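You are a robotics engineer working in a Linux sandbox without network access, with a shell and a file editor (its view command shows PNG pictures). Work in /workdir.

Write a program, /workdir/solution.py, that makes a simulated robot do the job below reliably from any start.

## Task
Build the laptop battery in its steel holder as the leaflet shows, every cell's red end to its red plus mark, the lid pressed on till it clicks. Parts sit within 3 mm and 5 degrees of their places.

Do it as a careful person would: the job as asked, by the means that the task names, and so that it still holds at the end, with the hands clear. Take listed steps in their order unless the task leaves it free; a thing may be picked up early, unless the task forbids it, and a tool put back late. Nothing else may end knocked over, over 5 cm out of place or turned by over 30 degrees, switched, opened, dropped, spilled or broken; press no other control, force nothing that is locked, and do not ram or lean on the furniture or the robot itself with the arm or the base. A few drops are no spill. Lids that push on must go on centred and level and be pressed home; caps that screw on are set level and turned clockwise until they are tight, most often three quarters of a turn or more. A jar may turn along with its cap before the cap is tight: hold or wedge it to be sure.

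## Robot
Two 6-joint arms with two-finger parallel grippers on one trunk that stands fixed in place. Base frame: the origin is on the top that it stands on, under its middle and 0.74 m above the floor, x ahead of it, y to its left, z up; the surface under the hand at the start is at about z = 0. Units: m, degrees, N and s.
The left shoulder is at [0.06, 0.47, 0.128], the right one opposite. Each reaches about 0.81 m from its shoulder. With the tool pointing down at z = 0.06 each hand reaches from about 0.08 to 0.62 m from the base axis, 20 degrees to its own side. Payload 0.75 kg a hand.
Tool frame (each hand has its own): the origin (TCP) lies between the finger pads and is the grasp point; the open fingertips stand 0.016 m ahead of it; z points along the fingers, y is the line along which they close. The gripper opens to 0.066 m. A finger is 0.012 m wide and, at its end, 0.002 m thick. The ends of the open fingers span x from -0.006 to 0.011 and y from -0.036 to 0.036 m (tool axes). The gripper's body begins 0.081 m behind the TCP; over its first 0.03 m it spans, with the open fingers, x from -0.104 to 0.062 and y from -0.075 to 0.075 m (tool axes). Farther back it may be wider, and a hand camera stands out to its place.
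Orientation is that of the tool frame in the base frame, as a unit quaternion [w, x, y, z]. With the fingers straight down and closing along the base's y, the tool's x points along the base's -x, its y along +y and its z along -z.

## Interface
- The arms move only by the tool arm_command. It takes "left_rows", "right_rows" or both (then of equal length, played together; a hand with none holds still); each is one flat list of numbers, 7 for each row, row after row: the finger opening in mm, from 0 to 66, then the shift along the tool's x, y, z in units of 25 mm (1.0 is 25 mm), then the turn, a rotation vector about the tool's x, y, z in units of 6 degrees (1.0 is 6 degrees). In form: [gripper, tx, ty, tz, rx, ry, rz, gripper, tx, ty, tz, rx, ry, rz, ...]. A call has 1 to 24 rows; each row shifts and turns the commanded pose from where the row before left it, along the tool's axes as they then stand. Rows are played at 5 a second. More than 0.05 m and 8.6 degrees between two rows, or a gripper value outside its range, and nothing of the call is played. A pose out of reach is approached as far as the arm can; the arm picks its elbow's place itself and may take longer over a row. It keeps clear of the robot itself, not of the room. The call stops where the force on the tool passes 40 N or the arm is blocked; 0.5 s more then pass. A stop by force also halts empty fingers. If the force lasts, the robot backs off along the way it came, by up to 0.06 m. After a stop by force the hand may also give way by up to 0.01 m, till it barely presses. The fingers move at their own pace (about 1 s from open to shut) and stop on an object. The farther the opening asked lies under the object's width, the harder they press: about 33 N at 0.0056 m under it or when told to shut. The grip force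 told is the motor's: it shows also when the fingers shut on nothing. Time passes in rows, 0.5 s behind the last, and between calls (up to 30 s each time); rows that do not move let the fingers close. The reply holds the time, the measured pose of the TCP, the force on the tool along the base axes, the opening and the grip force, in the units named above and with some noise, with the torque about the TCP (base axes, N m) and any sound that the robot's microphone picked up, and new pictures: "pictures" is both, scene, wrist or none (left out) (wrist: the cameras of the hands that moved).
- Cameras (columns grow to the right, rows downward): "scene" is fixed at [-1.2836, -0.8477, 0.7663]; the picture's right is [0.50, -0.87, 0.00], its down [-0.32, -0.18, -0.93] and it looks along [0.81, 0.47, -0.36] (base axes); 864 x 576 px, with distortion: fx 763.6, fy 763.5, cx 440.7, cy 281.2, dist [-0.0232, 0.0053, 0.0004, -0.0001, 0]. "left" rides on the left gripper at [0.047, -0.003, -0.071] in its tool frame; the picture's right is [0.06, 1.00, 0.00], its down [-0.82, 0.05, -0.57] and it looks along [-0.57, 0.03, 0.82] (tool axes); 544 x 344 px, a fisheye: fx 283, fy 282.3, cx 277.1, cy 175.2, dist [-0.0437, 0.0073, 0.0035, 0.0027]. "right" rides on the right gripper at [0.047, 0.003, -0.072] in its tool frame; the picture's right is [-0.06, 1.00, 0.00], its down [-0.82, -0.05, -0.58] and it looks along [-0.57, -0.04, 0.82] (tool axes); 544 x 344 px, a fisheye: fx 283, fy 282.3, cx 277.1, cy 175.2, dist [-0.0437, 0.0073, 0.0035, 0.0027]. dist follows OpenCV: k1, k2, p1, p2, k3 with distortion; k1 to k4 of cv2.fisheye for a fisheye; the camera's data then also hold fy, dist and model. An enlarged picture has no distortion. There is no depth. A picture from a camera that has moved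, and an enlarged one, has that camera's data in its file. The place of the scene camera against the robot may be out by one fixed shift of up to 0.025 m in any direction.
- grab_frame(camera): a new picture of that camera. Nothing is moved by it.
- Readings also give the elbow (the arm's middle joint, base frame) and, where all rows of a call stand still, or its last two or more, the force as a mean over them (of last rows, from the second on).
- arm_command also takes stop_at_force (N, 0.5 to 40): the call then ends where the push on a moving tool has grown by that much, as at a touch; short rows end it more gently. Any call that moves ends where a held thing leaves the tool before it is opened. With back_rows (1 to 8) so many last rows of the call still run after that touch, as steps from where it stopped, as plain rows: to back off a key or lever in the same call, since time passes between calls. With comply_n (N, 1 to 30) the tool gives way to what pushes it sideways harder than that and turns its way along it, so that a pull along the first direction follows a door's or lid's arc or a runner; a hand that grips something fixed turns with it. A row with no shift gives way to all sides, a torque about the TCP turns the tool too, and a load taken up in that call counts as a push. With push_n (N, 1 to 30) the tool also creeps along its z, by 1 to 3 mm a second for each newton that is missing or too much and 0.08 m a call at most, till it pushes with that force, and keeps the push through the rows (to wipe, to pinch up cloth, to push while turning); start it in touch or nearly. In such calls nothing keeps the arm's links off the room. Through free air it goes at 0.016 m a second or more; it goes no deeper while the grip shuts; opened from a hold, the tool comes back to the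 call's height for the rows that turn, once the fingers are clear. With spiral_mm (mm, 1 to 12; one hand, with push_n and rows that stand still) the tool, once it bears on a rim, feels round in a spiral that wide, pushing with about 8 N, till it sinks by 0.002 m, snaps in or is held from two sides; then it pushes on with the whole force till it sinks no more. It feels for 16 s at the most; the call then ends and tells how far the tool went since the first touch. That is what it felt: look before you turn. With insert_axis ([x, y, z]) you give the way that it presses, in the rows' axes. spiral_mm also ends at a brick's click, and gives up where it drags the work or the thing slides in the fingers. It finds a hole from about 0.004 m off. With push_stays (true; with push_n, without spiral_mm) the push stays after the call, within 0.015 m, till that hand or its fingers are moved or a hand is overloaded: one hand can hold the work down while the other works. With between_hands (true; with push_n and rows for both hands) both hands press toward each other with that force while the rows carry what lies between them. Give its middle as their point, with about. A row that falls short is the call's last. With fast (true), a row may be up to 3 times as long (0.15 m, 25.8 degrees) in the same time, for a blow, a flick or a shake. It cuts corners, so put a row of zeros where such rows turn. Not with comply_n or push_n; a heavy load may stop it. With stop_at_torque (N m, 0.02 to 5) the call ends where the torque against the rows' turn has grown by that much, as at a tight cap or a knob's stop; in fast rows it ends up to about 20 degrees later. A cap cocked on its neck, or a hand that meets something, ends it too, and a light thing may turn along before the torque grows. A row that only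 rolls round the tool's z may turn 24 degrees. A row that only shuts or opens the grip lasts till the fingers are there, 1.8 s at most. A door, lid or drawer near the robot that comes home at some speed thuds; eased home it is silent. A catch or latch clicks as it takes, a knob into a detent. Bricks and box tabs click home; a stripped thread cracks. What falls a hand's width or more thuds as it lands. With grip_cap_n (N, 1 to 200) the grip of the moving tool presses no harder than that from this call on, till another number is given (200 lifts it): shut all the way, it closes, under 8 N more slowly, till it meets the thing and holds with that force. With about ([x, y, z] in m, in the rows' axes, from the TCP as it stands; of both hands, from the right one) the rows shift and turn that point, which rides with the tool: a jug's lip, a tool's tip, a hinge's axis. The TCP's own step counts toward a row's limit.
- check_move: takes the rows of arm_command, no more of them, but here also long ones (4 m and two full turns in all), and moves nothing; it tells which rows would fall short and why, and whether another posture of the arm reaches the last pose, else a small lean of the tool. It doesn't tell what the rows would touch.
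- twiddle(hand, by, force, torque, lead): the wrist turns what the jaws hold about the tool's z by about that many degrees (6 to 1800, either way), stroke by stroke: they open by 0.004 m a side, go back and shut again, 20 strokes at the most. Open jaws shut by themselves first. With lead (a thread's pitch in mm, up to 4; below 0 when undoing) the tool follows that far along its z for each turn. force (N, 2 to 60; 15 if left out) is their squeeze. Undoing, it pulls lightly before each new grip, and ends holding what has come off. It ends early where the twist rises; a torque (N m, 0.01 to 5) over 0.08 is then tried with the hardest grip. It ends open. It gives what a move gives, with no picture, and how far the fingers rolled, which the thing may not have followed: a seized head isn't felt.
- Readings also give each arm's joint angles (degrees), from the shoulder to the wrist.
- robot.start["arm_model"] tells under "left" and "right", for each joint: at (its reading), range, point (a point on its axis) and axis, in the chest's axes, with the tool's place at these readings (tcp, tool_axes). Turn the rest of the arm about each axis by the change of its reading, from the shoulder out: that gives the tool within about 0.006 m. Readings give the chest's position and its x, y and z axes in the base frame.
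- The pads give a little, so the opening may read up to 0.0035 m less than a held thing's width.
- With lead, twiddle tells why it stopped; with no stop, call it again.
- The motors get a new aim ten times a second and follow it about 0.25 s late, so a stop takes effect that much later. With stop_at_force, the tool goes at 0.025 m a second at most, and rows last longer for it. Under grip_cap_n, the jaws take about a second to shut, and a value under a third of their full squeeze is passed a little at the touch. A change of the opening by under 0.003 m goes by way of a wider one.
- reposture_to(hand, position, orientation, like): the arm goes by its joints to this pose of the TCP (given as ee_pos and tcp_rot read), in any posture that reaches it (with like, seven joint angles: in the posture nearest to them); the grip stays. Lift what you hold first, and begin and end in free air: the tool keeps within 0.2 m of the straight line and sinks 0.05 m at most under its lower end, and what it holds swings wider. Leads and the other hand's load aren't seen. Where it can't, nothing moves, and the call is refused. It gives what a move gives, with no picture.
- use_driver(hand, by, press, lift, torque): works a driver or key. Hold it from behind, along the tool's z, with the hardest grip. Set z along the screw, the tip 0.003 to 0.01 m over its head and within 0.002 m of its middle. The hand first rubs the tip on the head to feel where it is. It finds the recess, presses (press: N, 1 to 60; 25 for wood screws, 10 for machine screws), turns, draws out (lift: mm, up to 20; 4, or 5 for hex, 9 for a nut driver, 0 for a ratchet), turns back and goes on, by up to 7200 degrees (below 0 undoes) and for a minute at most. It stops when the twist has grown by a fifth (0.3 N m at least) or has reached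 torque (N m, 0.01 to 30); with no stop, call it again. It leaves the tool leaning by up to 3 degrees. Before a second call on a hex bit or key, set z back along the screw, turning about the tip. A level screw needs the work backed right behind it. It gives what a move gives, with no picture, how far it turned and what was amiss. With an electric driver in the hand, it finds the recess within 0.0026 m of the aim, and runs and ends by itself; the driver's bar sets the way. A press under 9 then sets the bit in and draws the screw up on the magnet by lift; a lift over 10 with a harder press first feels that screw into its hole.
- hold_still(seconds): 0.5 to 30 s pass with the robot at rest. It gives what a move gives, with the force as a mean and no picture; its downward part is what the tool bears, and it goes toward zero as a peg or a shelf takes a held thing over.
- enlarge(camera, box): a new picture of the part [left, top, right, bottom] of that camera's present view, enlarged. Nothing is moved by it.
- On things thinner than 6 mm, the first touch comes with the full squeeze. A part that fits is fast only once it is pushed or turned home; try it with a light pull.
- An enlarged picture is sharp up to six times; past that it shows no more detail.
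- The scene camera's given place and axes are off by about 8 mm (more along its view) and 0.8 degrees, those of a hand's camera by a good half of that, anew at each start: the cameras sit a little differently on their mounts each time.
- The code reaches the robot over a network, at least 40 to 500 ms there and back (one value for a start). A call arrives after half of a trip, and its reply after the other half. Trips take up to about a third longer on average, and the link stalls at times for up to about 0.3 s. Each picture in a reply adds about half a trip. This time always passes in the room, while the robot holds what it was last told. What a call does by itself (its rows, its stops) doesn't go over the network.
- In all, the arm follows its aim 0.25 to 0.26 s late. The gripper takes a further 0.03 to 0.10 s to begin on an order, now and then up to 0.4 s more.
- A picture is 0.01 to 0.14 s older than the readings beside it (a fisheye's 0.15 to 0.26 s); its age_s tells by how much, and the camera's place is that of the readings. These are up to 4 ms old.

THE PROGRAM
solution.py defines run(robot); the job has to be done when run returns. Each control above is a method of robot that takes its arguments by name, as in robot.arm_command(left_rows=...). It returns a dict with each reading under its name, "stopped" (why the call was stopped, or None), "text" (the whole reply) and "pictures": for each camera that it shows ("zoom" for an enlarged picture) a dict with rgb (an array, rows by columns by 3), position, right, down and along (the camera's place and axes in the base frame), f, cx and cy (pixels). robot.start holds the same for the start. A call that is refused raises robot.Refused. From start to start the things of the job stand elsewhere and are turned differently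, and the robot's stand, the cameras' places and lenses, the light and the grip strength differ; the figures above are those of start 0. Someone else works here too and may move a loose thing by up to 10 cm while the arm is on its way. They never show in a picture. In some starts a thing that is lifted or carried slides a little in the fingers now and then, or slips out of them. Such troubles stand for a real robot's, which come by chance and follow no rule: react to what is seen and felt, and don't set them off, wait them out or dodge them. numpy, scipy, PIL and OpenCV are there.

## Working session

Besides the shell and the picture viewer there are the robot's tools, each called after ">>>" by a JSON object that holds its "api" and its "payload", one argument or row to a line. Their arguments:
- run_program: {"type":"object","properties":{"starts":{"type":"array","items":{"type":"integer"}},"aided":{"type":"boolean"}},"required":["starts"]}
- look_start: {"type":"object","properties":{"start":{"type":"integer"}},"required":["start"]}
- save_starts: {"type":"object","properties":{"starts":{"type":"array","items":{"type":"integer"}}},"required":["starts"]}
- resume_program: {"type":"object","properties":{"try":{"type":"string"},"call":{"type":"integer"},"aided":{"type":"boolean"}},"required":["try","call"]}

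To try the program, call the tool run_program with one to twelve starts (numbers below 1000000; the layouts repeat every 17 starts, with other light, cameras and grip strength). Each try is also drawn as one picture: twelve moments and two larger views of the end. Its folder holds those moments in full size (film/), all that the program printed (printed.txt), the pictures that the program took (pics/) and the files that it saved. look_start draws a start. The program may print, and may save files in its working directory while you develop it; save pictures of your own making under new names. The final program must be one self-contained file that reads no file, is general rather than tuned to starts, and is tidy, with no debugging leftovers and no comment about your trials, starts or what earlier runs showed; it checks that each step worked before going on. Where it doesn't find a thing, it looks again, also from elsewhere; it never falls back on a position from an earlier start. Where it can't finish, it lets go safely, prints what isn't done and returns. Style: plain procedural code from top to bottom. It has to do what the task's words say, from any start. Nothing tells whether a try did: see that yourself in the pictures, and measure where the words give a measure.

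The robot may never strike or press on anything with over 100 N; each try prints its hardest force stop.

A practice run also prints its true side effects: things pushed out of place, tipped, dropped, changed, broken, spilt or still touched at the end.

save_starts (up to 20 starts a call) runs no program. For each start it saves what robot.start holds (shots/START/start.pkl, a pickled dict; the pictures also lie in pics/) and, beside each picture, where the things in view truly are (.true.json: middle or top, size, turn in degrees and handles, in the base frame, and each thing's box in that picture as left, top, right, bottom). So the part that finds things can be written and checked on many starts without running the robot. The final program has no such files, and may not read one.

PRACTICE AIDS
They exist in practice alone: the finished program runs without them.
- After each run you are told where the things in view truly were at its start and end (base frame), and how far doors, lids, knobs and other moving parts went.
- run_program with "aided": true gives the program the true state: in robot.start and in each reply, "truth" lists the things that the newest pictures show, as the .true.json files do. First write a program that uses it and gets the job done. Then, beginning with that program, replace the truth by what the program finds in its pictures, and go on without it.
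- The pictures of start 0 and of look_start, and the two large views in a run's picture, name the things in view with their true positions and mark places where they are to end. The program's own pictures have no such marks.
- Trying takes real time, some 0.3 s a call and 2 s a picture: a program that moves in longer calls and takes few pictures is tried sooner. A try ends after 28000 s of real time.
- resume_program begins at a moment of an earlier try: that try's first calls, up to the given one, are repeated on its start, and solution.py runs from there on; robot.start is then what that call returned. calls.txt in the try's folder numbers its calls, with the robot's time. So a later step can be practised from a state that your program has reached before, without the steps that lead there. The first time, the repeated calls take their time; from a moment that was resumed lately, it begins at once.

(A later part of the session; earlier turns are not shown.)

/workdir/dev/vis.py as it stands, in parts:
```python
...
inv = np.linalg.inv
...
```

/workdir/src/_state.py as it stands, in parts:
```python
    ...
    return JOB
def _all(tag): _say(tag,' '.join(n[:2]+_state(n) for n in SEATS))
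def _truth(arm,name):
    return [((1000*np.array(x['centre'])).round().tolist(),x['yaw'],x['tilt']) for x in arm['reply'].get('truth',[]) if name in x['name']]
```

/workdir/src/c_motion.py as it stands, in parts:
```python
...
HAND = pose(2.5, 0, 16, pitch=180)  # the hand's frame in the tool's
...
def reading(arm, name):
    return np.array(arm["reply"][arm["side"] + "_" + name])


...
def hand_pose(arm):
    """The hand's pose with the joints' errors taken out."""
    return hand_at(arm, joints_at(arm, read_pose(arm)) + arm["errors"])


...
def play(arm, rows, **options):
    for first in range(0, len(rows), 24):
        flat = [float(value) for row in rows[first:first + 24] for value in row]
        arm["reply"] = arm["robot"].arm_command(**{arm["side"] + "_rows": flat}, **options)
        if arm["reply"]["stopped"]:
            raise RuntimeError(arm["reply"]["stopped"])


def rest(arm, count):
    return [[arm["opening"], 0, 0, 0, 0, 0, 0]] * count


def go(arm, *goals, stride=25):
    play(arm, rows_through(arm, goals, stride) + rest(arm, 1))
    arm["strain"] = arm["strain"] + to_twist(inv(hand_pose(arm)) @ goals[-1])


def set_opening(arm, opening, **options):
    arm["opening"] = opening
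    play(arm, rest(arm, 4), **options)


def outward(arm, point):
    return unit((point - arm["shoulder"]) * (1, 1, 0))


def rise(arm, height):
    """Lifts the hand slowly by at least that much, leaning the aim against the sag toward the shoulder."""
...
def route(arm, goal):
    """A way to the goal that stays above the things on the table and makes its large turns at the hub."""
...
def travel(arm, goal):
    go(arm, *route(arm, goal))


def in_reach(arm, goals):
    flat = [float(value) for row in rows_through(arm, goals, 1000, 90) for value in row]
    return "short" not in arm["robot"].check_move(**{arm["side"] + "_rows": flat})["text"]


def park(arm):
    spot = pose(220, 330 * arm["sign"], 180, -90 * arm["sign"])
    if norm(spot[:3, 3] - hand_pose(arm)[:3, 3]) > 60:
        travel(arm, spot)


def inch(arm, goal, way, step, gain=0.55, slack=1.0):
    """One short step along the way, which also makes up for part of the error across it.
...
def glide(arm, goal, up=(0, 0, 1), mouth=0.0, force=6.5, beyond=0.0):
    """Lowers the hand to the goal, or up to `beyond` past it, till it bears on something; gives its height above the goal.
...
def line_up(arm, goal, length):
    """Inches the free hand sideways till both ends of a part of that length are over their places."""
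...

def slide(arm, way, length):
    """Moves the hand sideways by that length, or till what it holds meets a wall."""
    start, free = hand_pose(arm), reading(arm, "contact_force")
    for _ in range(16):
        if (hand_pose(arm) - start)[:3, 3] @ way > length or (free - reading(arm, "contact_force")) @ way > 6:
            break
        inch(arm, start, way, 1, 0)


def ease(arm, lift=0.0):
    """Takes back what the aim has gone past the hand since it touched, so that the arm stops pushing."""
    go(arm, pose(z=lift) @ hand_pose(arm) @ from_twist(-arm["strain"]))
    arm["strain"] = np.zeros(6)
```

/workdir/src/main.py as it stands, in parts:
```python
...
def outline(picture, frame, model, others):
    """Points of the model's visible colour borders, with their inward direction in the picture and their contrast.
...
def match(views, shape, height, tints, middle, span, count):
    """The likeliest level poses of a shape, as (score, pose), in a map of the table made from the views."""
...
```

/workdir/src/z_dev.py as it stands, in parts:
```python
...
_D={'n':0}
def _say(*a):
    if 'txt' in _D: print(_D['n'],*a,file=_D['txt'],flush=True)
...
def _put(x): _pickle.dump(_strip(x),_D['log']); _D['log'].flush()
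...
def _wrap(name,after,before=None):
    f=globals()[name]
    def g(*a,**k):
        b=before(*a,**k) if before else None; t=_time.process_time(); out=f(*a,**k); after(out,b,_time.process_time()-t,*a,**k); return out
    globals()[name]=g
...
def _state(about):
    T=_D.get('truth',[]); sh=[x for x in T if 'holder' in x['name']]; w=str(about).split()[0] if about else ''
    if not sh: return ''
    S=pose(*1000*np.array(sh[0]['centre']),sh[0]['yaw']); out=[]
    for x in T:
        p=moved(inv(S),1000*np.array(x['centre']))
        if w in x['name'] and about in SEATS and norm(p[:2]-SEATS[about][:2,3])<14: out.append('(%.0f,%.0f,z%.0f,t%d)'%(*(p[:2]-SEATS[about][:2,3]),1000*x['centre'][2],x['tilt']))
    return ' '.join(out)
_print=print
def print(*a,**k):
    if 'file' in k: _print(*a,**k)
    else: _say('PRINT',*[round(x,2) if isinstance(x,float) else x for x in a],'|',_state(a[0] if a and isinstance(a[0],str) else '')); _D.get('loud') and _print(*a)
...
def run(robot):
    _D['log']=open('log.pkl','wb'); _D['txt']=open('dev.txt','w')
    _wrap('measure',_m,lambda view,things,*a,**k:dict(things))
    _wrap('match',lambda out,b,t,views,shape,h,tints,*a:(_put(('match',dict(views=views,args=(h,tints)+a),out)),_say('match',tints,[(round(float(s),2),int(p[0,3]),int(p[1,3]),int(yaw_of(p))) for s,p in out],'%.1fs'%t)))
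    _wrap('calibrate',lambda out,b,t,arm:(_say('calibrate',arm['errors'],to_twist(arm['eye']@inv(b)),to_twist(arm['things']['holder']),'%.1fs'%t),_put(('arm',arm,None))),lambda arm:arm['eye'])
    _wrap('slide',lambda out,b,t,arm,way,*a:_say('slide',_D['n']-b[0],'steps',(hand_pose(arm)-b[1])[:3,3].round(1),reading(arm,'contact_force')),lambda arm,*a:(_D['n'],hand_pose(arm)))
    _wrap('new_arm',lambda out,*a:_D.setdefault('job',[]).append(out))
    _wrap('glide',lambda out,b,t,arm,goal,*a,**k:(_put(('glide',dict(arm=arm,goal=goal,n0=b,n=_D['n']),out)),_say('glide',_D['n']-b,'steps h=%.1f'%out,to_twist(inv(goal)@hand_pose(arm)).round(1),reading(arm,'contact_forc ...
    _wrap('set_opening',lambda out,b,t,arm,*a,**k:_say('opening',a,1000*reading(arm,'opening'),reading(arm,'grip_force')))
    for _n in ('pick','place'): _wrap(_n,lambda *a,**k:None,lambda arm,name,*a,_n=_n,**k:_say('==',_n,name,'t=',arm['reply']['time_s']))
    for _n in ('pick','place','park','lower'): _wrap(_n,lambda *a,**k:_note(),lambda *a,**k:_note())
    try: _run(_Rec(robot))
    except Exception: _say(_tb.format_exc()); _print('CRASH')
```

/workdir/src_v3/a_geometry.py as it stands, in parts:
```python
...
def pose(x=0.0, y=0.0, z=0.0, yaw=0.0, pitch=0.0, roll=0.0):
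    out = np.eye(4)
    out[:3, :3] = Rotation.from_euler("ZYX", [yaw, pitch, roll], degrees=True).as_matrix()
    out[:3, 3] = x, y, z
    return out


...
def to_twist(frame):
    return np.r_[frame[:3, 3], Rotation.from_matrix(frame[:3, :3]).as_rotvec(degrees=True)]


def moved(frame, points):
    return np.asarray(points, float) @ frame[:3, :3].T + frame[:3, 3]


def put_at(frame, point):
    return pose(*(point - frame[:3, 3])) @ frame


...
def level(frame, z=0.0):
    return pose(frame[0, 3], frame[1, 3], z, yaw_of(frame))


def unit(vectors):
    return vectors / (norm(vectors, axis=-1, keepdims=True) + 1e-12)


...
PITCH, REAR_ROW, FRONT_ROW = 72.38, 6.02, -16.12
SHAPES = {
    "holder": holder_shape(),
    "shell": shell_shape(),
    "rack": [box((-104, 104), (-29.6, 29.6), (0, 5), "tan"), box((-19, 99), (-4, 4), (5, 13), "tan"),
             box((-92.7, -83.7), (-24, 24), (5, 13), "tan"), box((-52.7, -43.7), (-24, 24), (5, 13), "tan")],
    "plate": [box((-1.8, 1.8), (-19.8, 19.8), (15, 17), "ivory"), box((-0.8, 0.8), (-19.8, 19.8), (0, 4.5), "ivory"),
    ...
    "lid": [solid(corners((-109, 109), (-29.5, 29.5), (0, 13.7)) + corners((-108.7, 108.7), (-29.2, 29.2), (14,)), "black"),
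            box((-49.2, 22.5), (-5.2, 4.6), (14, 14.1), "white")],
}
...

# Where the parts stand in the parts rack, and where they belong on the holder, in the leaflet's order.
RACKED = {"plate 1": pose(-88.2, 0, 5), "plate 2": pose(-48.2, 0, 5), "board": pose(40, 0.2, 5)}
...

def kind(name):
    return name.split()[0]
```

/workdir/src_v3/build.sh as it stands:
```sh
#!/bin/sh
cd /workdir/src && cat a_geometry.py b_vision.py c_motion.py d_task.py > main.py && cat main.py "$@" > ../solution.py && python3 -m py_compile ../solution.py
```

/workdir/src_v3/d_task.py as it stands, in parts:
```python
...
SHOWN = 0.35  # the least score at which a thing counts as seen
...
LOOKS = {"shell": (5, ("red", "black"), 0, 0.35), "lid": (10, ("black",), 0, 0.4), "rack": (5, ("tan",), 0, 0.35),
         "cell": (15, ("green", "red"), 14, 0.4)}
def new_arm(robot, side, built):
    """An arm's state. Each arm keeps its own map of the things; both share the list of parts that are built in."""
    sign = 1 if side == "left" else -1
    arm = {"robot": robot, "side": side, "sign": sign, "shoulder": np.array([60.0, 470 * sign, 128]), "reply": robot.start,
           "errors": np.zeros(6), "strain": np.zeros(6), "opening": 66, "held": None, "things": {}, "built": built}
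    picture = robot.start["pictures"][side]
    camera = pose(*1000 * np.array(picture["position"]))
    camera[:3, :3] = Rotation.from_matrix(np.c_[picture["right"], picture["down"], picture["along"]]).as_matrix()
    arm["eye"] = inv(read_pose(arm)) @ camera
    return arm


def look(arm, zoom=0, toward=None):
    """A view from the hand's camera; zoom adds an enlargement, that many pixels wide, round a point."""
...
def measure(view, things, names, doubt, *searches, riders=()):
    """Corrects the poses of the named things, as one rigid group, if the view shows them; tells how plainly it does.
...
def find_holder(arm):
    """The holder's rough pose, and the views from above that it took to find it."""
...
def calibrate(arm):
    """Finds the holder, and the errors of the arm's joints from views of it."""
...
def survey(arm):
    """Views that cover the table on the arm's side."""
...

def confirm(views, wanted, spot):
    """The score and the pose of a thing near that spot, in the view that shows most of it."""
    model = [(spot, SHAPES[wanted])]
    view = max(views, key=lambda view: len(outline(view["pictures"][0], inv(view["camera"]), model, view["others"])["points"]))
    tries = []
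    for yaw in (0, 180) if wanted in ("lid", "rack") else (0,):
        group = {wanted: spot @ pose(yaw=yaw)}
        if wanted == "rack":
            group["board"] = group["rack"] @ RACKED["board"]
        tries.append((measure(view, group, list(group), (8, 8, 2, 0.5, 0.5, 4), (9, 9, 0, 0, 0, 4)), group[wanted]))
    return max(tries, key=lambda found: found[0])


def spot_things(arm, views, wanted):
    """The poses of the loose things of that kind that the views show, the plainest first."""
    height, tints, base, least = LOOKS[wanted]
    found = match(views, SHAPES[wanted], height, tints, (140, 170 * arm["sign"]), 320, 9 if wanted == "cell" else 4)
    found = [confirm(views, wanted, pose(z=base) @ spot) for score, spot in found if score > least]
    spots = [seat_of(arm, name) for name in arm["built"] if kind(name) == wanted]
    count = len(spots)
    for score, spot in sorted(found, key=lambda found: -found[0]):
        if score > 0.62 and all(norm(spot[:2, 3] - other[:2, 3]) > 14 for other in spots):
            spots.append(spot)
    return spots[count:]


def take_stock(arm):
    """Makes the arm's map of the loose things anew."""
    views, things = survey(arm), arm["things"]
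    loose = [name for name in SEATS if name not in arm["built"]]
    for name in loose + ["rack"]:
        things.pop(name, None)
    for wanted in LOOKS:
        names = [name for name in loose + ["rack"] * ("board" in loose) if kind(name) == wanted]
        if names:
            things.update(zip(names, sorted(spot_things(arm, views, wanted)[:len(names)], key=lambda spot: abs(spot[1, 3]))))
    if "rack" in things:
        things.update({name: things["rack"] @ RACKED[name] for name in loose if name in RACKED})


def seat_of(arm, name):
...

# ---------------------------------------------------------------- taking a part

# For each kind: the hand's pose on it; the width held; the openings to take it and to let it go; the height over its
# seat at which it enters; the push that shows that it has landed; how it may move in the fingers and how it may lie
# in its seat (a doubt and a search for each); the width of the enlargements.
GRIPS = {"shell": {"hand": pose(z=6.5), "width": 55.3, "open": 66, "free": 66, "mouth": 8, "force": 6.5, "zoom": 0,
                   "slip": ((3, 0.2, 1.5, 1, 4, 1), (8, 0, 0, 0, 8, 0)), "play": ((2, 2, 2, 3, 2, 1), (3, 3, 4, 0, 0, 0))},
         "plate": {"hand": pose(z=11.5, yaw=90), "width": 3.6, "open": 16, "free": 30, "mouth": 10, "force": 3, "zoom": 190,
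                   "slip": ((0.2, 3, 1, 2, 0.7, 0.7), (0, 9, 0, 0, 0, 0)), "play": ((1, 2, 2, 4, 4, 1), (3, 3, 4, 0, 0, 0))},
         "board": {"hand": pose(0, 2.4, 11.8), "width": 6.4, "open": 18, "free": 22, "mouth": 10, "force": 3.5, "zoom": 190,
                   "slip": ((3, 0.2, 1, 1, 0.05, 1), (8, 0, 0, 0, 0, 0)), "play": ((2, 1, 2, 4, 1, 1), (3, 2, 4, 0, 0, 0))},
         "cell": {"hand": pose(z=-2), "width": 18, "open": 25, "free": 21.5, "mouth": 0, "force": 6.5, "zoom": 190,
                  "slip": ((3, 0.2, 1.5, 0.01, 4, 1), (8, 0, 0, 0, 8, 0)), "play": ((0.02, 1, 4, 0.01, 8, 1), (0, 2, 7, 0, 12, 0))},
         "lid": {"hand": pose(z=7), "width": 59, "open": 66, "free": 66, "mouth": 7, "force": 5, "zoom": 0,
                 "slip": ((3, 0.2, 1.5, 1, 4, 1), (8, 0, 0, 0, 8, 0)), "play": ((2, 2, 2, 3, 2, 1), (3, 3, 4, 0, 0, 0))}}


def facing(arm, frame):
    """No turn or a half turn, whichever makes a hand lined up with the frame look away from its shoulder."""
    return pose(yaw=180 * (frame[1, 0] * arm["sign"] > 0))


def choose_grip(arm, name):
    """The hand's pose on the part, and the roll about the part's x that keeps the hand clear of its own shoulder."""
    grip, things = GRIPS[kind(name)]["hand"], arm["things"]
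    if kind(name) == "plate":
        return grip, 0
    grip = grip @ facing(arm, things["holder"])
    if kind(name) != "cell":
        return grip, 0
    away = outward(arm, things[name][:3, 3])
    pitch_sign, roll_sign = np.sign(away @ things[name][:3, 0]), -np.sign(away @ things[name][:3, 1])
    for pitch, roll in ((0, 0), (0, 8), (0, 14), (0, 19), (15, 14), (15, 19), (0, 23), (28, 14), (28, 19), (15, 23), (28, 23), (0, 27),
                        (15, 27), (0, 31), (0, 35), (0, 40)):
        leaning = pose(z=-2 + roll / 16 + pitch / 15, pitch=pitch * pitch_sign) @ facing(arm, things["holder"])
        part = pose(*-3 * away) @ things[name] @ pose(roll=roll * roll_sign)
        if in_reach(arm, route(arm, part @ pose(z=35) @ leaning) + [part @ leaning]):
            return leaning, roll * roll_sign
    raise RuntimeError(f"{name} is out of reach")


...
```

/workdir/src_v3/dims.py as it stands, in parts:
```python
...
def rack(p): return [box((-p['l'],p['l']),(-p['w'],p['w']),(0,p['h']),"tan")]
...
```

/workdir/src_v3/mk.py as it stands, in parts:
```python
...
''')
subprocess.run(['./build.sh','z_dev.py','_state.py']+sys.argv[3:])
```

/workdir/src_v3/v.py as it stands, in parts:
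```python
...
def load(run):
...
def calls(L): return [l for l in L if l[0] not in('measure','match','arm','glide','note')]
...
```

```bash
cd /workdir/src && python3 - <<'E'
a=open('a_geometry.py').read()
a=a.replace('(-49.2, 22.5)','(-48.6, 22.25)')
i=a.index('# Where the parts stand'); j=a.index('def kind')
a=a[:i]+'''# Where the parts stand in the parts rack.
RACKED = {"plate 1": pose(-88.2, 0, 5), "plate 2": pose(-48.2, 0, 5), "board": pose(40, 0.2, 5)}
# Where the shell belongs on the holder and the other parts on the shell, in the leaflet's order.
SEATS = {"shell": pose(0, 0, 12), "plate 1": pose(-PITCH / 2, -5, 1.8), "plate 2": pose(PITCH / 2, -5, 1.8),
         "board": pose(0, 19.5, 1.8),
         "cell 1": pose(PITCH, REAR_ROW, 10.9), "cell 2": pose(0, REAR_ROW, 10.9), "cell 3": pose(-PITCH, REAR_ROW, 10.9),
         "cell 4": pose(PITCH, FRONT_ROW, 10.9), "cell 5": pose(0, FRONT_ROW, 10.9), "cell 6": pose(-PITCH, FRONT_ROW, 10.9),
         "lid": pose(0, 0, 7.6)}


'''+a[j:]
open('a_geometry.py','w').write(a)

d=open('d_task.py').read()
i=d.index('def confirm('); 
head=d[:i]
head=head.replace('"opening": 66, "held": None, "things": {}, "built": built}','"opening": 66, "held": None, "things": {}, "built": built}')
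open('d_find.py','w').write(head+'''def confirm(views, wanted, spot):
    """The score and the pose of a thing near that spot, on the table or on top of something, in the view that shows most of it."""
    model = [(spot, SHAPES[wanted])]
    view = max(views, key=lambda view: len(outline(view["pictures"][0], inv(view["camera"]), model, view["others"])["points"]))
    sight, tries = view["camera"][:3, 3] - spot[:3, 3], []
    for raised in (0,) if wanted == "rack" else (0, 10, 20):
        for yaw in (0, 180) if wanted in ("lid", "rack") else (0,):
            group = {wanted: pose(*sight * raised / sight[2]) @ spot @ pose(yaw=yaw)}
            if wanted == "rack":
                group["board"] = group["rack"] @ RACKED["board"]
            tilt = 0.5 + raised / 2
            score = measure(view, group, list(group), (8, 8, 3, 0.01 if wanted == "cell" else tilt, tilt, 4), (9, 9, 0, 0, 0, 4))
            tries.append((score - raised / 300, group[wanted]))
        if max(score for score, _ in tries) > 0.8:
            break
    return max(tries, key=lambda found: found[0])


def spot_things(arm, views, wanted):
    """The poses of the loose things of that kind that the views show, the plainest first."""
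    height, tints, base, least = LOOKS[wanted]
    found = match(views, SHAPES[wanted], height, tints, (140, 170 * arm["sign"]), 320, 9 if wanted == "cell" else 4)
    found = [confirm(views, wanted, pose(z=base) @ spot) for score, spot in found if score > least]
    spots = [seat_of(arm, name) for name in arm["built"] if kind(name) == wanted]
    count = len(spots)
    for score, spot in sorted(found, key=lambda found: -found[0]):
        if score > 0.62 and all(norm(spot[:2, 3] - other[:2, 3]) > 14 for other in spots):
            spots.append(spot)
    return spots[count:]


def take_stock(arm):
    """Makes the arm's map of the loose things anew."""
    views, things = survey(arm), arm["things"]
    loose = [name for name in SEATS if name not in arm["built"]]
    for name in loose + ["rack"]:
        things.pop(name, None)
    for wanted in LOOKS:
        names = [name for name in loose + ["rack"] * ("board" in loose) if kind(name) == wanted]
        if names:
            things.update(zip(names, sorted(spot_things(arm, views, wanted)[:len(names)], key=lambda spot: abs(spot[1, 3]))))
    if "rack" in things:
        things.update({name: things["rack"] @ RACKED[name] for name in loose if name in RACKED})


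def seat_of(arm, name):
    holder = arm["things"]["holder"]
    return holder @ SEATS[name] if name == "shell" else holder @ arm["shell"] @ SEATS[name]


def see_holder(arm, view, span=0):
    """Corrects the pose of the holder, and of the shell in its corners; tells whether the view shows them."""
    built, holder = arm["built"], level(arm["things"]["holder"])
    things = dict(arm["things"], holder=holder)
    things.update({name: holder @ arm["shell"] @ (np.eye(4) if name == "shell" else SEATS[name]) for name in built})
    if measure(view, things, ["holder"] + built[:1], (4, 4, 1, 0.3, 0.3, 2), (span, span, 0, 0, 0, span / 6), riders=built[1:]) < 0.55:
        return False
    if built:
        measure(view, things, ["holder"], (0.7, 0.7, 0.01, 0.01, 0.01, 0.3), riders=built)
        measure(view, things, ["shell"], (0.7, 0.7, 0.01, 0.01, 0.01, 0.3), riders=built[1:])
        arm["shell"] = inv(things["holder"]) @ things["shell"]
    arm["things"].update(things)
    return True


def view_holder(arm, x, zoom=0, toward=(0, 0, 0)):
    """A view of the holder with the open hand over its x; follows the holder if it has been moved."""
    arm["opening"] = 66
    for _ in range(3):
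        holder = arm["things"]["holder"]
        travel(arm, holder @ pose(x, 0, 56) @ facing(arm, holder))
        view = look(arm, zoom, moved(holder, toward))
        if see_holder(arm, view, 14):
            return view
        arm["things"]["holder"] = find_holder(arm)[0]
    raise RuntimeError("the holder is not where it was seen")


''')
open('e_task.py','w').write('''# ---------------------------------------------------------------- taking a part

# For each kind: the hand's pose on it; the width held; the openings to take it and to let it go; the height over its
# seat at which it enters; the push that shows that it has landed; the width of the enlargements; how it may move in
# the fingers and how it may lie in its seat (a doubt and a search for each).
GRIPS = {"shell": {"hand": pose(z=6.5), "width": 55.3, "open": 66, "free": 66, "mouth": 8, "force": 6.5, "zoom": 0,
                   "slip": ((3, 0.2, 1.5, 1, 4, 1), (8, 0, 0, 0, 8, 0)), "play": ((2, 2, 2, 3, 2, 1), (3, 3, 4, 0, 0, 0))},
         "plate": {"hand": pose(z=11.5, yaw=90), "width": 3.6, "open": 16, "free": 30, "mouth": 10, "force": 3, "zoom": 190,
                   "slip": ((0.2, 3, 1, 2, 0.7, 0.7), (0, 9, 0, 0, 0, 0)), "play": ((1, 2, 2, 4, 4, 1), (3, 3, 4, 0, 0, 0))},
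         "board": {"hand": pose(0, 2.4, 11.8), "width": 6.4, "open": 18, "free": 22, "mouth": 10, "force": 3.5, "zoom": 190,
                   "slip": ((3, 0.2, 1, 1, 0.05, 1), (8, 0, 0, 0, 0, 0)), "play": ((2, 1, 2, 4, 1, 1), (3, 2, 4, 0, 0, 0))},
         "cell": {"hand": pose(z=-2), "width": 18, "open": 25, "free": 21.5, "mouth": 0, "force": 6, "zoom": 190,
                  "slip": ((3, 0.2, 1.5, 0.01, 4, 1), (8, 0, 0, 0, 8, 0)), "play": ((0.02, 1, 4, 0.01, 8, 1), (0, 2, 7, 0, 12, 0))},
         "lid": {"hand": pose(z=7), "width": 59, "open": 66, "free": 66, "mouth": 8, "force": 3, "zoom": 0,
                 "slip": ((3, 0.2, 1.5, 1, 4, 1), (8, 0, 0, 0, 8, 0)), "play": ((2, 2, 2, 3, 2, 1), (3, 3, 4, 0, 0, 0))}}


def facing(arm, frame):
    """No turn or a half turn, whichever makes a hand lined up with the frame look away from its shoulder."""
    return pose(yaw=180 * (frame[1, 0] * arm["sign"] > 0))


def choose_grip(arm, name):
    """The hand's pose on the part, and the roll about the part's x that keeps the hand clear of its own shoulder."""
    grip, things = GRIPS[kind(name)]["hand"], arm["things"]
    if kind(name) == "plate":
        return grip @ pose(yaw=180 * (things["holder"][0, 1] < 0)), 0
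    if kind(name) != "cell":
        return grip @ facing(arm, things["holder"]), 0
    away = outward(arm, things[name][:3, 3])
    pitch_sign, roll_sign = np.sign(away @ things[name][:3, 0]), -np.sign(away @ things[name][:3, 1])
    for pitch, roll in ((0, 0), (0, 8), (0, 14), (0, 19), (15, 14), (15, 19), (0, 23), (28, 14), (28, 19), (15, 23), (28, 23), (0, 27),
                        (15, 27), (0, 31), (0, 35), (0, 40)):
        leaning = pose(z=roll / 16 + pitch / 15) @ grip @ pose(pitch=pitch * pitch_sign) @ facing(arm, things["holder"])
        part = pose(*-3 * away) @ things[name] @ pose(roll=roll * roll_sign)
        if in_reach(arm, route(arm, part @ pose(z=35) @ leaning) + [part @ leaning]):
            return leaning, roll * roll_sign
    raise RuntimeError(f"{name} is out of reach")


def holds(arm):
    width = GRIPS[kind(arm["held"])]["width"]
    return width - 2.4 < 1000 * reading(arm, "opening") < width + 1.5


def draw_out(arm):
    """Slides a long part out from under the arm's foot, just above the table."""
    hand = hand_pose(arm)
    for shift in range(0, 100, 5):
        shoulder = moved(inv(hand @ pose(shift)), arm["shoulder"])
        if norm(np.maximum(np.abs(shoulder[:2]) - (109, 30), 0)) > 125:
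            break
    if shift:
        go(arm, hand @ pose(6, 0, 14, pitch=-3), hand @ pose(shift + 3, 0, 14, pitch=-3), stride=8)


def is_near(first, second, distance):
    return norm(first[:3, 3] - second[:3, 3]) < distance


def pick(arm, name):
    spec, things = GRIPS[kind(name)], arm["things"]
    group = [other for other in RACKED if "rack" in things and other in things and is_near(things[other], things["rack"] @ RACKED[other], 10)]
    group = ["rack"] + group if name in group else [name]
    tilt = 0.4 if things[name][2, 2] > 0.9995 else 4
    tilts = (0.01 if kind(name) == "cell" else tilt, tilt)
    grip, roll = choose_grip(arm, name)
    arm["opening"] = max(spec["open"], 45)
    travel(arm, things[name] @ pose(roll=roll) @ pose(z=55) @ grip)
    if measure(look(arm), things, group, (8, 8, 3, *tilts, 4), (15, 15, 0, 0, 0, 6)) < 0.55:
        raise RuntimeError(f"{name} is not where it was seen")
    go(arm, things[name] @ pose(roll=roll) @ pose(z=24) @ grip)
    view = look(arm, spec["zoom"] and 210, things[name][:3, 3])
    if measure(view, things, group, (2, 2, 2, *tilts, 1), (3, 3, 0, 0, 0, 0)) < 0.55:
        raise RuntimeError(f"{name} is not where it was seen")
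    if name == "board":
        measure(view, things, [name], (2, 1, 0.5, 1, 0.1, 1), (5, 0, 0, 0, 0, 0))
    on_holder = is_near(things[name], seat_of(arm, name), 15)
    arm["opening"] = min(spec["open"], spec["free"]) if on_holder else spec["open"]
    part = things[name] @ pose(roll=roll)
    height = glide(arm, part @ grip, part[:3, 2], force=4)
    ease(arm)
    if on_holder:
        set_opening(arm, 0, grip_cap_n=3)
    set_opening(arm, 0, grip_cap_n=200)
    arm["held"], arm["grasp"], arm["taken at"] = name, inv(grip) @ pose(z=-height), hand_pose(arm)
    if not holds(arm):
        raise RuntimeError(f"{name} was not gripped")
    if spec["width"] > 50:
        draw_out(arm)
    rise(arm, 15)


def fetch(arms, name):
    """The arm that holds the part; if none does, the nearer one looks for it and picks it up."""
    for arm in arms:
        if arm["held"] == name:
            make_room(arms, arm)
            return arm
    for arm in list(arms):
        if not any(name in other["things"] for other in arms):
            make_room(arms, arm)
            take_stock(arm)
    seeing = [arm for arm in arms if name in arm["things"]]
    if not seeing:
        raise RuntimeError(f"{name} was not found")
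    arm = max(seeing, key=lambda arm: arm["things"][name][1, 3] * arm["sign"])
    make_room(arms, arm)
    pick(arm, name)
    return arm


def make_room(arms, arm):
    """Parks the other arm, and puts this one first in the list."""
    arms.sort(key=lambda other: other is not arm)
    park(arms[1])


# ---------------------------------------------------------------- building a part in

def off_seat(arm, name):
    return to_twist(inv(seat_of(arm, name)) @ arm["things"][name])


def over_seat(arm, height):
    """The hand's pose with the held part that high over its seat; in the front row the finger must land on the wall."""
    ahead = 1.0 if SEATS[arm["held"]][1, 3] == FRONT_ROW else 0.0
    return seat_of(arm, arm["held"]) @ pose(0, -ahead, height) @ inv(arm["grasp"])


def look_at_held(arm, zoom=True):
    """Corrects how the held part lies in the fingers, and gives the view."""
    name = arm["held"]
    view = look(arm, zoom and GRIPS[kind(name)]["zoom"], moved(hand_pose(arm), (-15, 0, -5)))
    held = {name: view["hand"] @ arm["grasp"]}
    measure(view, held, [name], *GRIPS[kind(name)]["slip"])
    arm["things"][name], arm["grasp"] = held[name], inv(view["hand"]) @ held[name]
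    if not holds(arm):
        raise RuntimeError(f"{name} has slipped out of the fingers")
    return view


def bring(arm):
    """Carries the held part to its seat, and follows the holder if it has been moved.

    A wide part hides the holder, so the camera looks from beside it; that only tells whether it still stands there.
    """
    wide, followed = GRIPS[kind(arm["held"])]["width"] > 50, False
    for _ in range(3):
        holder, shell = arm["things"]["holder"], arm["shell"]
        beside = pose(70 if holder[0, 3] < 180 else -70, 75 * arm["sign"]) if wide else np.eye(4)
        travel(arm, beside @ over_seat(arm, 48))
        if see_holder(arm, look_at_held(arm, zoom=False), 14):
            if wide and not followed and is_near(holder, arm["things"]["holder"], 5):
                arm["things"]["holder"], arm["shell"] = holder, shell
            return
        arm["things"]["holder"], followed = find_holder(arm)[0], True
    raise RuntimeError("the holder is not where it was seen")


def lower(arm):
    """Lowers the held part into its seat; tells whether it went in."""
    name = arm["held"]
    spec = GRIPS[kind(name)]
    go(arm, over_seat(arm, 32 if kind(name) == "cell" else 27), stride=10)
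    view = look_at_held(arm)
    if spec["width"] < 50:
        see_holder(arm, view)
    if name == "lid":
        # It centres itself from just over the rim; in the fingers it would jolt the shell and tip the plates.
        glide(arm, over_seat(arm, spec["mouth"]), force=spec["force"])
        look_at_held(arm)
        line_up(arm, over_seat(arm, spec["mouth"]), 218)
        return True
    height = glide(arm, over_seat(arm, 0), mouth=spec["mouth"], force=spec["force"], beyond=3)
    if kind(name) != "cell":
        return height < 2.8
    look_at_held(arm)
    off = off_seat(arm, name)
    print(name, "held", off.round(1))
    if off[2] > 9.5 or abs(off[4]) > 12:
        return False
    ease(arm)
    slide(arm, np.sign(off[4]) * seat_of(arm, name)[:3, 0], 3.5)
    return True


def let_go(arm):
    """Opens the fingers and lifts them; if they wedge between walls, it first takes the part a little higher."""
    opening = GRIPS[kind(arm["held"])]["free"]
    ease(arm, 1.5)
    for _ in range(3):
        set_opening(arm, opening)
        if 1000 * reading(arm, "opening") > opening - 1.3:
            break
        set_opening(arm, 0)
        slide(arm, np.array([0, 0, 1.0]), 2, 0.55)
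    else:
        set_opening(arm, opening)
    arm["held"] = None
    rise(arm, 25)


def inspect(arm, name):
    """Looks slantwise at the part just let go; tells whether it sits in its seat, and gives the view."""
    things = arm["things"]
    arm["opening"] = 66
    go(arm, put_at(hand_pose(arm), seat_of(arm, name)[:3, 3] * (1, 1, 0) + (0, 0, 58)) @ pose(-5 if kind(name) == "plate" else -45))
    things[name] = seat_of(arm, name)
    view = look(arm, GRIPS[kind(name)]["zoom"] and 220, things[name][:3, 3])
    see_holder(arm, view, 3)
    things[name] = seat_of(arm, name)
    score = measure(view, things, [name], *GRIPS[kind(name)]["play"])
    points = np.vstack([body["points"] for body in SHAPES[kind(name)]])
    raised = (moved(inv(seat_of(arm, name)) @ things[name], points) - points)[:, 2].max()
    off = off_seat(arm, name)
    print(name, "seated", round(score, 2), off.round(1), round(raised, 1))
    if score < 0.45:
        raise RuntimeError(f"{name} is not in its seat")
    return raised < 3.3 and (kind(name) != "cell" or abs(off[4]) < 2.5), view


def build_in(arms, name):
    for _ in range(5):
        if name in ("shell", "lid") and not any(arm["held"] for arm in arms):
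            for arm in [arm for arm in arms if name in arm["things"]]:
                make_room(arms, arm)
                view_holder(arm, -67 * facing(arm, arm["things"]["holder"])[0, 0])
        arm = fetch(arms, name)
        bring(arm)
        for _ in range(3):
            if lower(arm):
                break
            ease(arm)
            rise(arm, 30)
        else:
            raise RuntimeError(f"{name} does not go in")
        let_go(arm)
        seated, view = inspect(arm, name)
        if seated:
            arm["built"].append(name)
            return view
    raise RuntimeError(f"{name} does not sit in its seat")


# ---------------------------------------------------------------- setting parts upright and closing the lid

def lean_of(arm, view, name):
    """How far the top of a plate is from over its slot, along the holder's x; zero if the view does not show it."""
    things = dict(arm["things"], **{name: seat_of(arm, name)})
    measure(view, things, [name], (1, 1, 0.02, 0.02, 6, 0.5), (4, 0, 0, 0, 0, 0))
    lean = moved(inv(seat_of(arm, name)) @ things[name], (0, 0, 17))[0]
    print(name, "lean", lean)
    return lean


def straighten(arms, name):
    """Pushes a leaning plate upright with the edge of one finger, between the rows of cells; tells whether it had to."""
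    arm = arms[0]
    for count in range(5):
        lean = lean_of(arm, view_holder(arm, 67 * np.sign(SEATS[name][0, 3]), 220, SEATS[name][:3, 3]), name)
        if abs(lean) < LEAN:
            return count > 0
        side, seat, turn = np.sign(lean), seat_of(arm, name), facing(arm, arm["things"]["holder"])
        start = seat @ pose(17 * side, 34.5, 13.5) @ turn
        go(arm, pose(z=22) @ start)
        glide(arm, start, force=3)
        ease(arm)
        for _ in range(30):
            gap = side * moved(inv(seat), hand_pose(arm)[:3, 3])[0] - 7.5
            if gap < -1 or gap < 3 and side * lean_of(arm, look(arm), name) < 0.9:
                break
            inch(arm, start, -side * seat[:3, 0], 1.5 if gap > 4.5 else 0.6)
        go(arm, seat @ pose(24 * side, 34.5, 17) @ turn, stride=4)
        rise(arm, 20)
    raise RuntimeError(f"{name} does not stay upright")


def board_lean(arm):
    """How many degrees the board leans to the rear, from where its connector is against the shell's wall."""
    view = view_holder(arm, 0, 100, (0, 22, 28))
    things = dict(arm["things"], board=seat_of(arm, "board") @ pose(y=0.8))
    if measure(view, things, ["board"], (2, 1, 0.01, 0.01, 0.01, 0.3), (3, 0, 0, 0, 0, 0)) < SHOWN:
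        raise RuntimeError("the board is not in its slot")
    return ((inv(things["shell"]) @ things["board"])[1, 3] - 19.73) / 0.16


def right_board(arms):
    """Tips a leaning board toward the cells, which levers its foot to the back of the slot; tells whether it had to."""
    arm = arms[0]
    for count in range(8):
        lean = board_lean(arm)
        print("board", "lean", lean)
        if lean < 2 + count / 3:
            return count > 0
        glide(arm, arm["things"]["shell"] @ pose(0, -1.5, 16) @ facing(arm, arm["things"]["holder"]), force=3)
        ease(arm, 1)
        set_opening(arm, 44, grip_cap_n=3)
        play(arm, [[1000 * reading(arm, "opening") + k / 2, 0, 0, 0, 0, 0, 0] for k in range(18)])
        set_opening(arm, 66, grip_cap_n=200)
        rise(arm, 20)
    raise RuntimeError("the board does not stay upright")


def set_upright(arms):
    """Sets the board and the plates upright, till one round finds nothing to do."""
    for _ in range(4):
        right_board(arms)
        if not any([straighten(arms, name) for name in PLATES]):
            return
    raise RuntimeError("the plates do not stay upright")


def press_lid(arms):
    """Presses on the lid with the shut fingers till it snaps; the push leans so that the soft arm does not drag it."""
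    arm = arms[0]
    for x in (0, 45, -45):
        arm["opening"] = 0
        spot = seat_of(arm, "lid") @ pose(x, 0, 15) @ facing(arm, arm["things"]["holder"])
        travel(arm, pose(z=25) @ spot)
        glide(arm, spot, force=2.5, beyond=4)
        way = unit((0, 0, -1) - 0.5 * outward(arm, spot[:3, 3]))
        snapped = any(press(arm, way, force) for force in (8, 14, 19, 24, 30))
        for force in (12, 5, 1):
            press(arm, way, force)
        slide(arm, -way, 3)
        rise(arm, 20)
        if snapped:
            if not inspect(arm, "lid")[0]:
                raise RuntimeError("the lid does not sit level")
            return
    raise RuntimeError("the lid has not clicked")


# ---------------------------------------------------------------- the job

def back_off(arm):
    """After a trouble: opens fingers that have lost their part, lifts the hand and forgets the loose things."""
    if arm["held"] and not holds(arm):
        set_opening(arm, GRIPS[kind(arm["held"])]["free"])
        arm["held"] = None
    if hand_pose(arm)[2, 3] < 50:
        rise(arm, 25)
    if not arm["held"]:
        arm["things"] = {name: place for name, place in arm["things"].items() if name in arm["built"] + ["holder"]}


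def attempt(step, arms, *details):
    """Does a step of the job, and starts it again after a trouble."""
    for left in reversed(range(6)):
        try:
            return step(arms, *details)
        except (RuntimeError, arms[0]["robot"].Refused) as trouble:
            print("trouble", trouble)
            back_off(arms[0])
            if not left:
                raise


def get_ready(arms, arm):
    make_room(arms, arm)
    calibrate(arm)
    take_stock(arm)


def clear_away(arm):
    """Puts back what the hand still holds, and takes the hand out of the way."""
    if arm["held"]:
        travel(arm, pose(z=30) @ arm["taken at"])
        glide(arm, arm["taken at"], force=3)
        let_go(arm)
    arm["opening"] = 66
    park(arm)


def run(robot):
    built = []
    arms = [new_arm(robot, side, built) for side in ("left", "right")]
    try:
        for arm in arms:
            go(arm, pose(220, 330 * arm["sign"], 210), pose(220, 330 * arm["sign"], 200, -90 * arm["sign"]))
        for arm in list(arms):
            attempt(get_ready, arms, arm)
        for name in SEATS:
            if name == "lid":
                attempt(set_upright, arms)
            view = attempt(build_in, arms, name)
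            for plate in [plate for plate in PLATES if plate in built and name != "lid" and abs(lean_of(arms[0], view, plate)) > LEAN]:
                attempt(straighten, arms, plate)
        attempt(press_lid, arms)
        print("The battery is built and its lid has clicked.")
    except (RuntimeError, robot.Refused) as trouble:
        print(f"Stopped, as {trouble}. Not done:", ", ".join([name for name in SEATS if name not in built] + ["pressing the lid on"]))
    for arm in arms:
        try:
            clear_away(arm)
        except (RuntimeError, robot.Refused) as trouble:
            print(f"The {arm['side']} hand is not clear: {trouble}")
''')
d=open('d_find.py').read()
d=d.replace('"held": None, "things": {}, "built": built}','"held": None, "things": {}, "shell": SEATS["shell"],\n           "built": built}')
open('d_find.py','w').write(d)
e=open('e_task.py').read()
e=e.replace('''closing the lid

''','''closing the lid

PLATES = ("plate 1", "plate 2")
LEAN = 1.3  # how far the top of an upright plate may seem to be from over its slot


''')
open('e_task.py','w').write(e)
c=open('c_motion.py').read()
c=c.replace('def slide(arm, way, length):','def slide(arm, way, length, gain=0.0):').replace('inch(arm, start, way, 1, 0)','inch(arm, start, way, 1, gain)')
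c=c.replace('''def ease(arm''','''def press(arm, way, force):
    """Presses along the way with that force; tells whether something was heard to snap in."""
    play(arm, rest(arm, 12), push_n=force, insert_axis=(way @ (hand_pose(arm) @ inv(HAND))[:3, :3]).tolist())
    heard = " ".join(line for line in arm["reply"]["text"].splitlines() if "heard" in line)
    return "snap" in heard or "click" in heard


def ease(arm''')
open('c_motion.py','w').write(c)
z=open('z_dev.py').read()
z=z.replace("for _n in ('pick','place'): _wrap(_n,lambda *a,**k:None,lambda arm,name,*a,_n=_n,**k:_say('==',_n,name,'t=',arm['reply']['time_s']))","_wrap('pick',lambda *a,**k:None,lambda arm,name:_say('== pick',name,arm['side'],'t=',arm['reply']['time_s']))")
z=z.replace("('pick','place','park','lower')","('pick','bring','park','lower','inspect','straighten','right_board','back_off','take_stock','press_lid')")
z=z.replace("""lambda out,*a:_D.setdefault('job',[]).append(out))""","""lambda out,*a:(_D.setdefault('job',[]).append(out),_put(('arm',out,None))))
    _wrap('press_lid',lambda *a:None,lambda *a:_all('before press'))
    _wrap('set_upright',lambda *a:_all('upright'))""")
z=z.replace("_print=print","def _all(tag): _say(tag,' '.join(n[:2]+_state(n) for n in SEATS))\n_print=print")
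z=z.replace("_print('CRASH')","_print('CRASH')\n    _all('END')")
open('z_dev.py','w').write(z)
E
rm d_task.py; sed -i 's/d_task.py/d_find.py e_task.py/' build.sh; ./build.sh z_dev.py; python3 - <<'E'
from v import *
L=load('25:13'); r=calls(L)[185][2]; print([k for k in r if not k.startswith(('left','right'))]); print(r.get('heard'))
E
```

```text
['stopped', 'text', 'time_s', 'chest position', 'chest axes', 'heard', 'truth', 'pictures']
snap
```

```bash
cd /workdir/src && python3 - <<'E'
c=open('c_motion.py').read()
c=c.replace('''    heard = " ".join(line for line in arm["reply"]["text"].splitlines() if "heard" in line)
    return "snap" in heard or "click" in heard''','''    return any(sound in str(arm["reply"].get("heard")) for sound in ("snap", "click"))''')
open('c_motion.py','w').write(c)
e=open('e_task.py').read()
i=e.index('def fetch('); j=e.index('def make_room')
e=e[:i]+'''def arm_for(arms, name):
    """The arm that holds the part or is nearest to it; if neither knows where it is, they look for it."""
    for arm in list(arms):
        if not any(name in other["things"] for other in arms):
            make_room(arms, arm)
            take_stock(arm)
    seeing = [arm for arm in arms if name in arm["things"]]
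    if not seeing:
        raise RuntimeError(f"{name} was not found")
    make_room(arms, max(seeing, key=lambda arm: (arm["held"] == name, arm["things"][name][1, 3] * arm["sign"] + 150 * (arm is arms[0]))))
    return arms[0]


'''+e[j:]
i=e.index('        if name in ("shell", "lid") and not any'); j=e.index('        bring(arm)\n')
e=e[:i]+'''        arm = arm_for(arms, name)
        if not arm["held"]:
            if GRIPS[kind(name)]["width"] > 50:
                view_holder(arm, -67 * facing(arm, arm["things"]["holder"])[0, 0])
            pick(arm, name)
'''+e[j:]
open('e_task.py','w').write(e)
E
./build.sh z_dev.py; python3 -m pyflakes main.py 2>/dev/null
```

```text
(no output)
```

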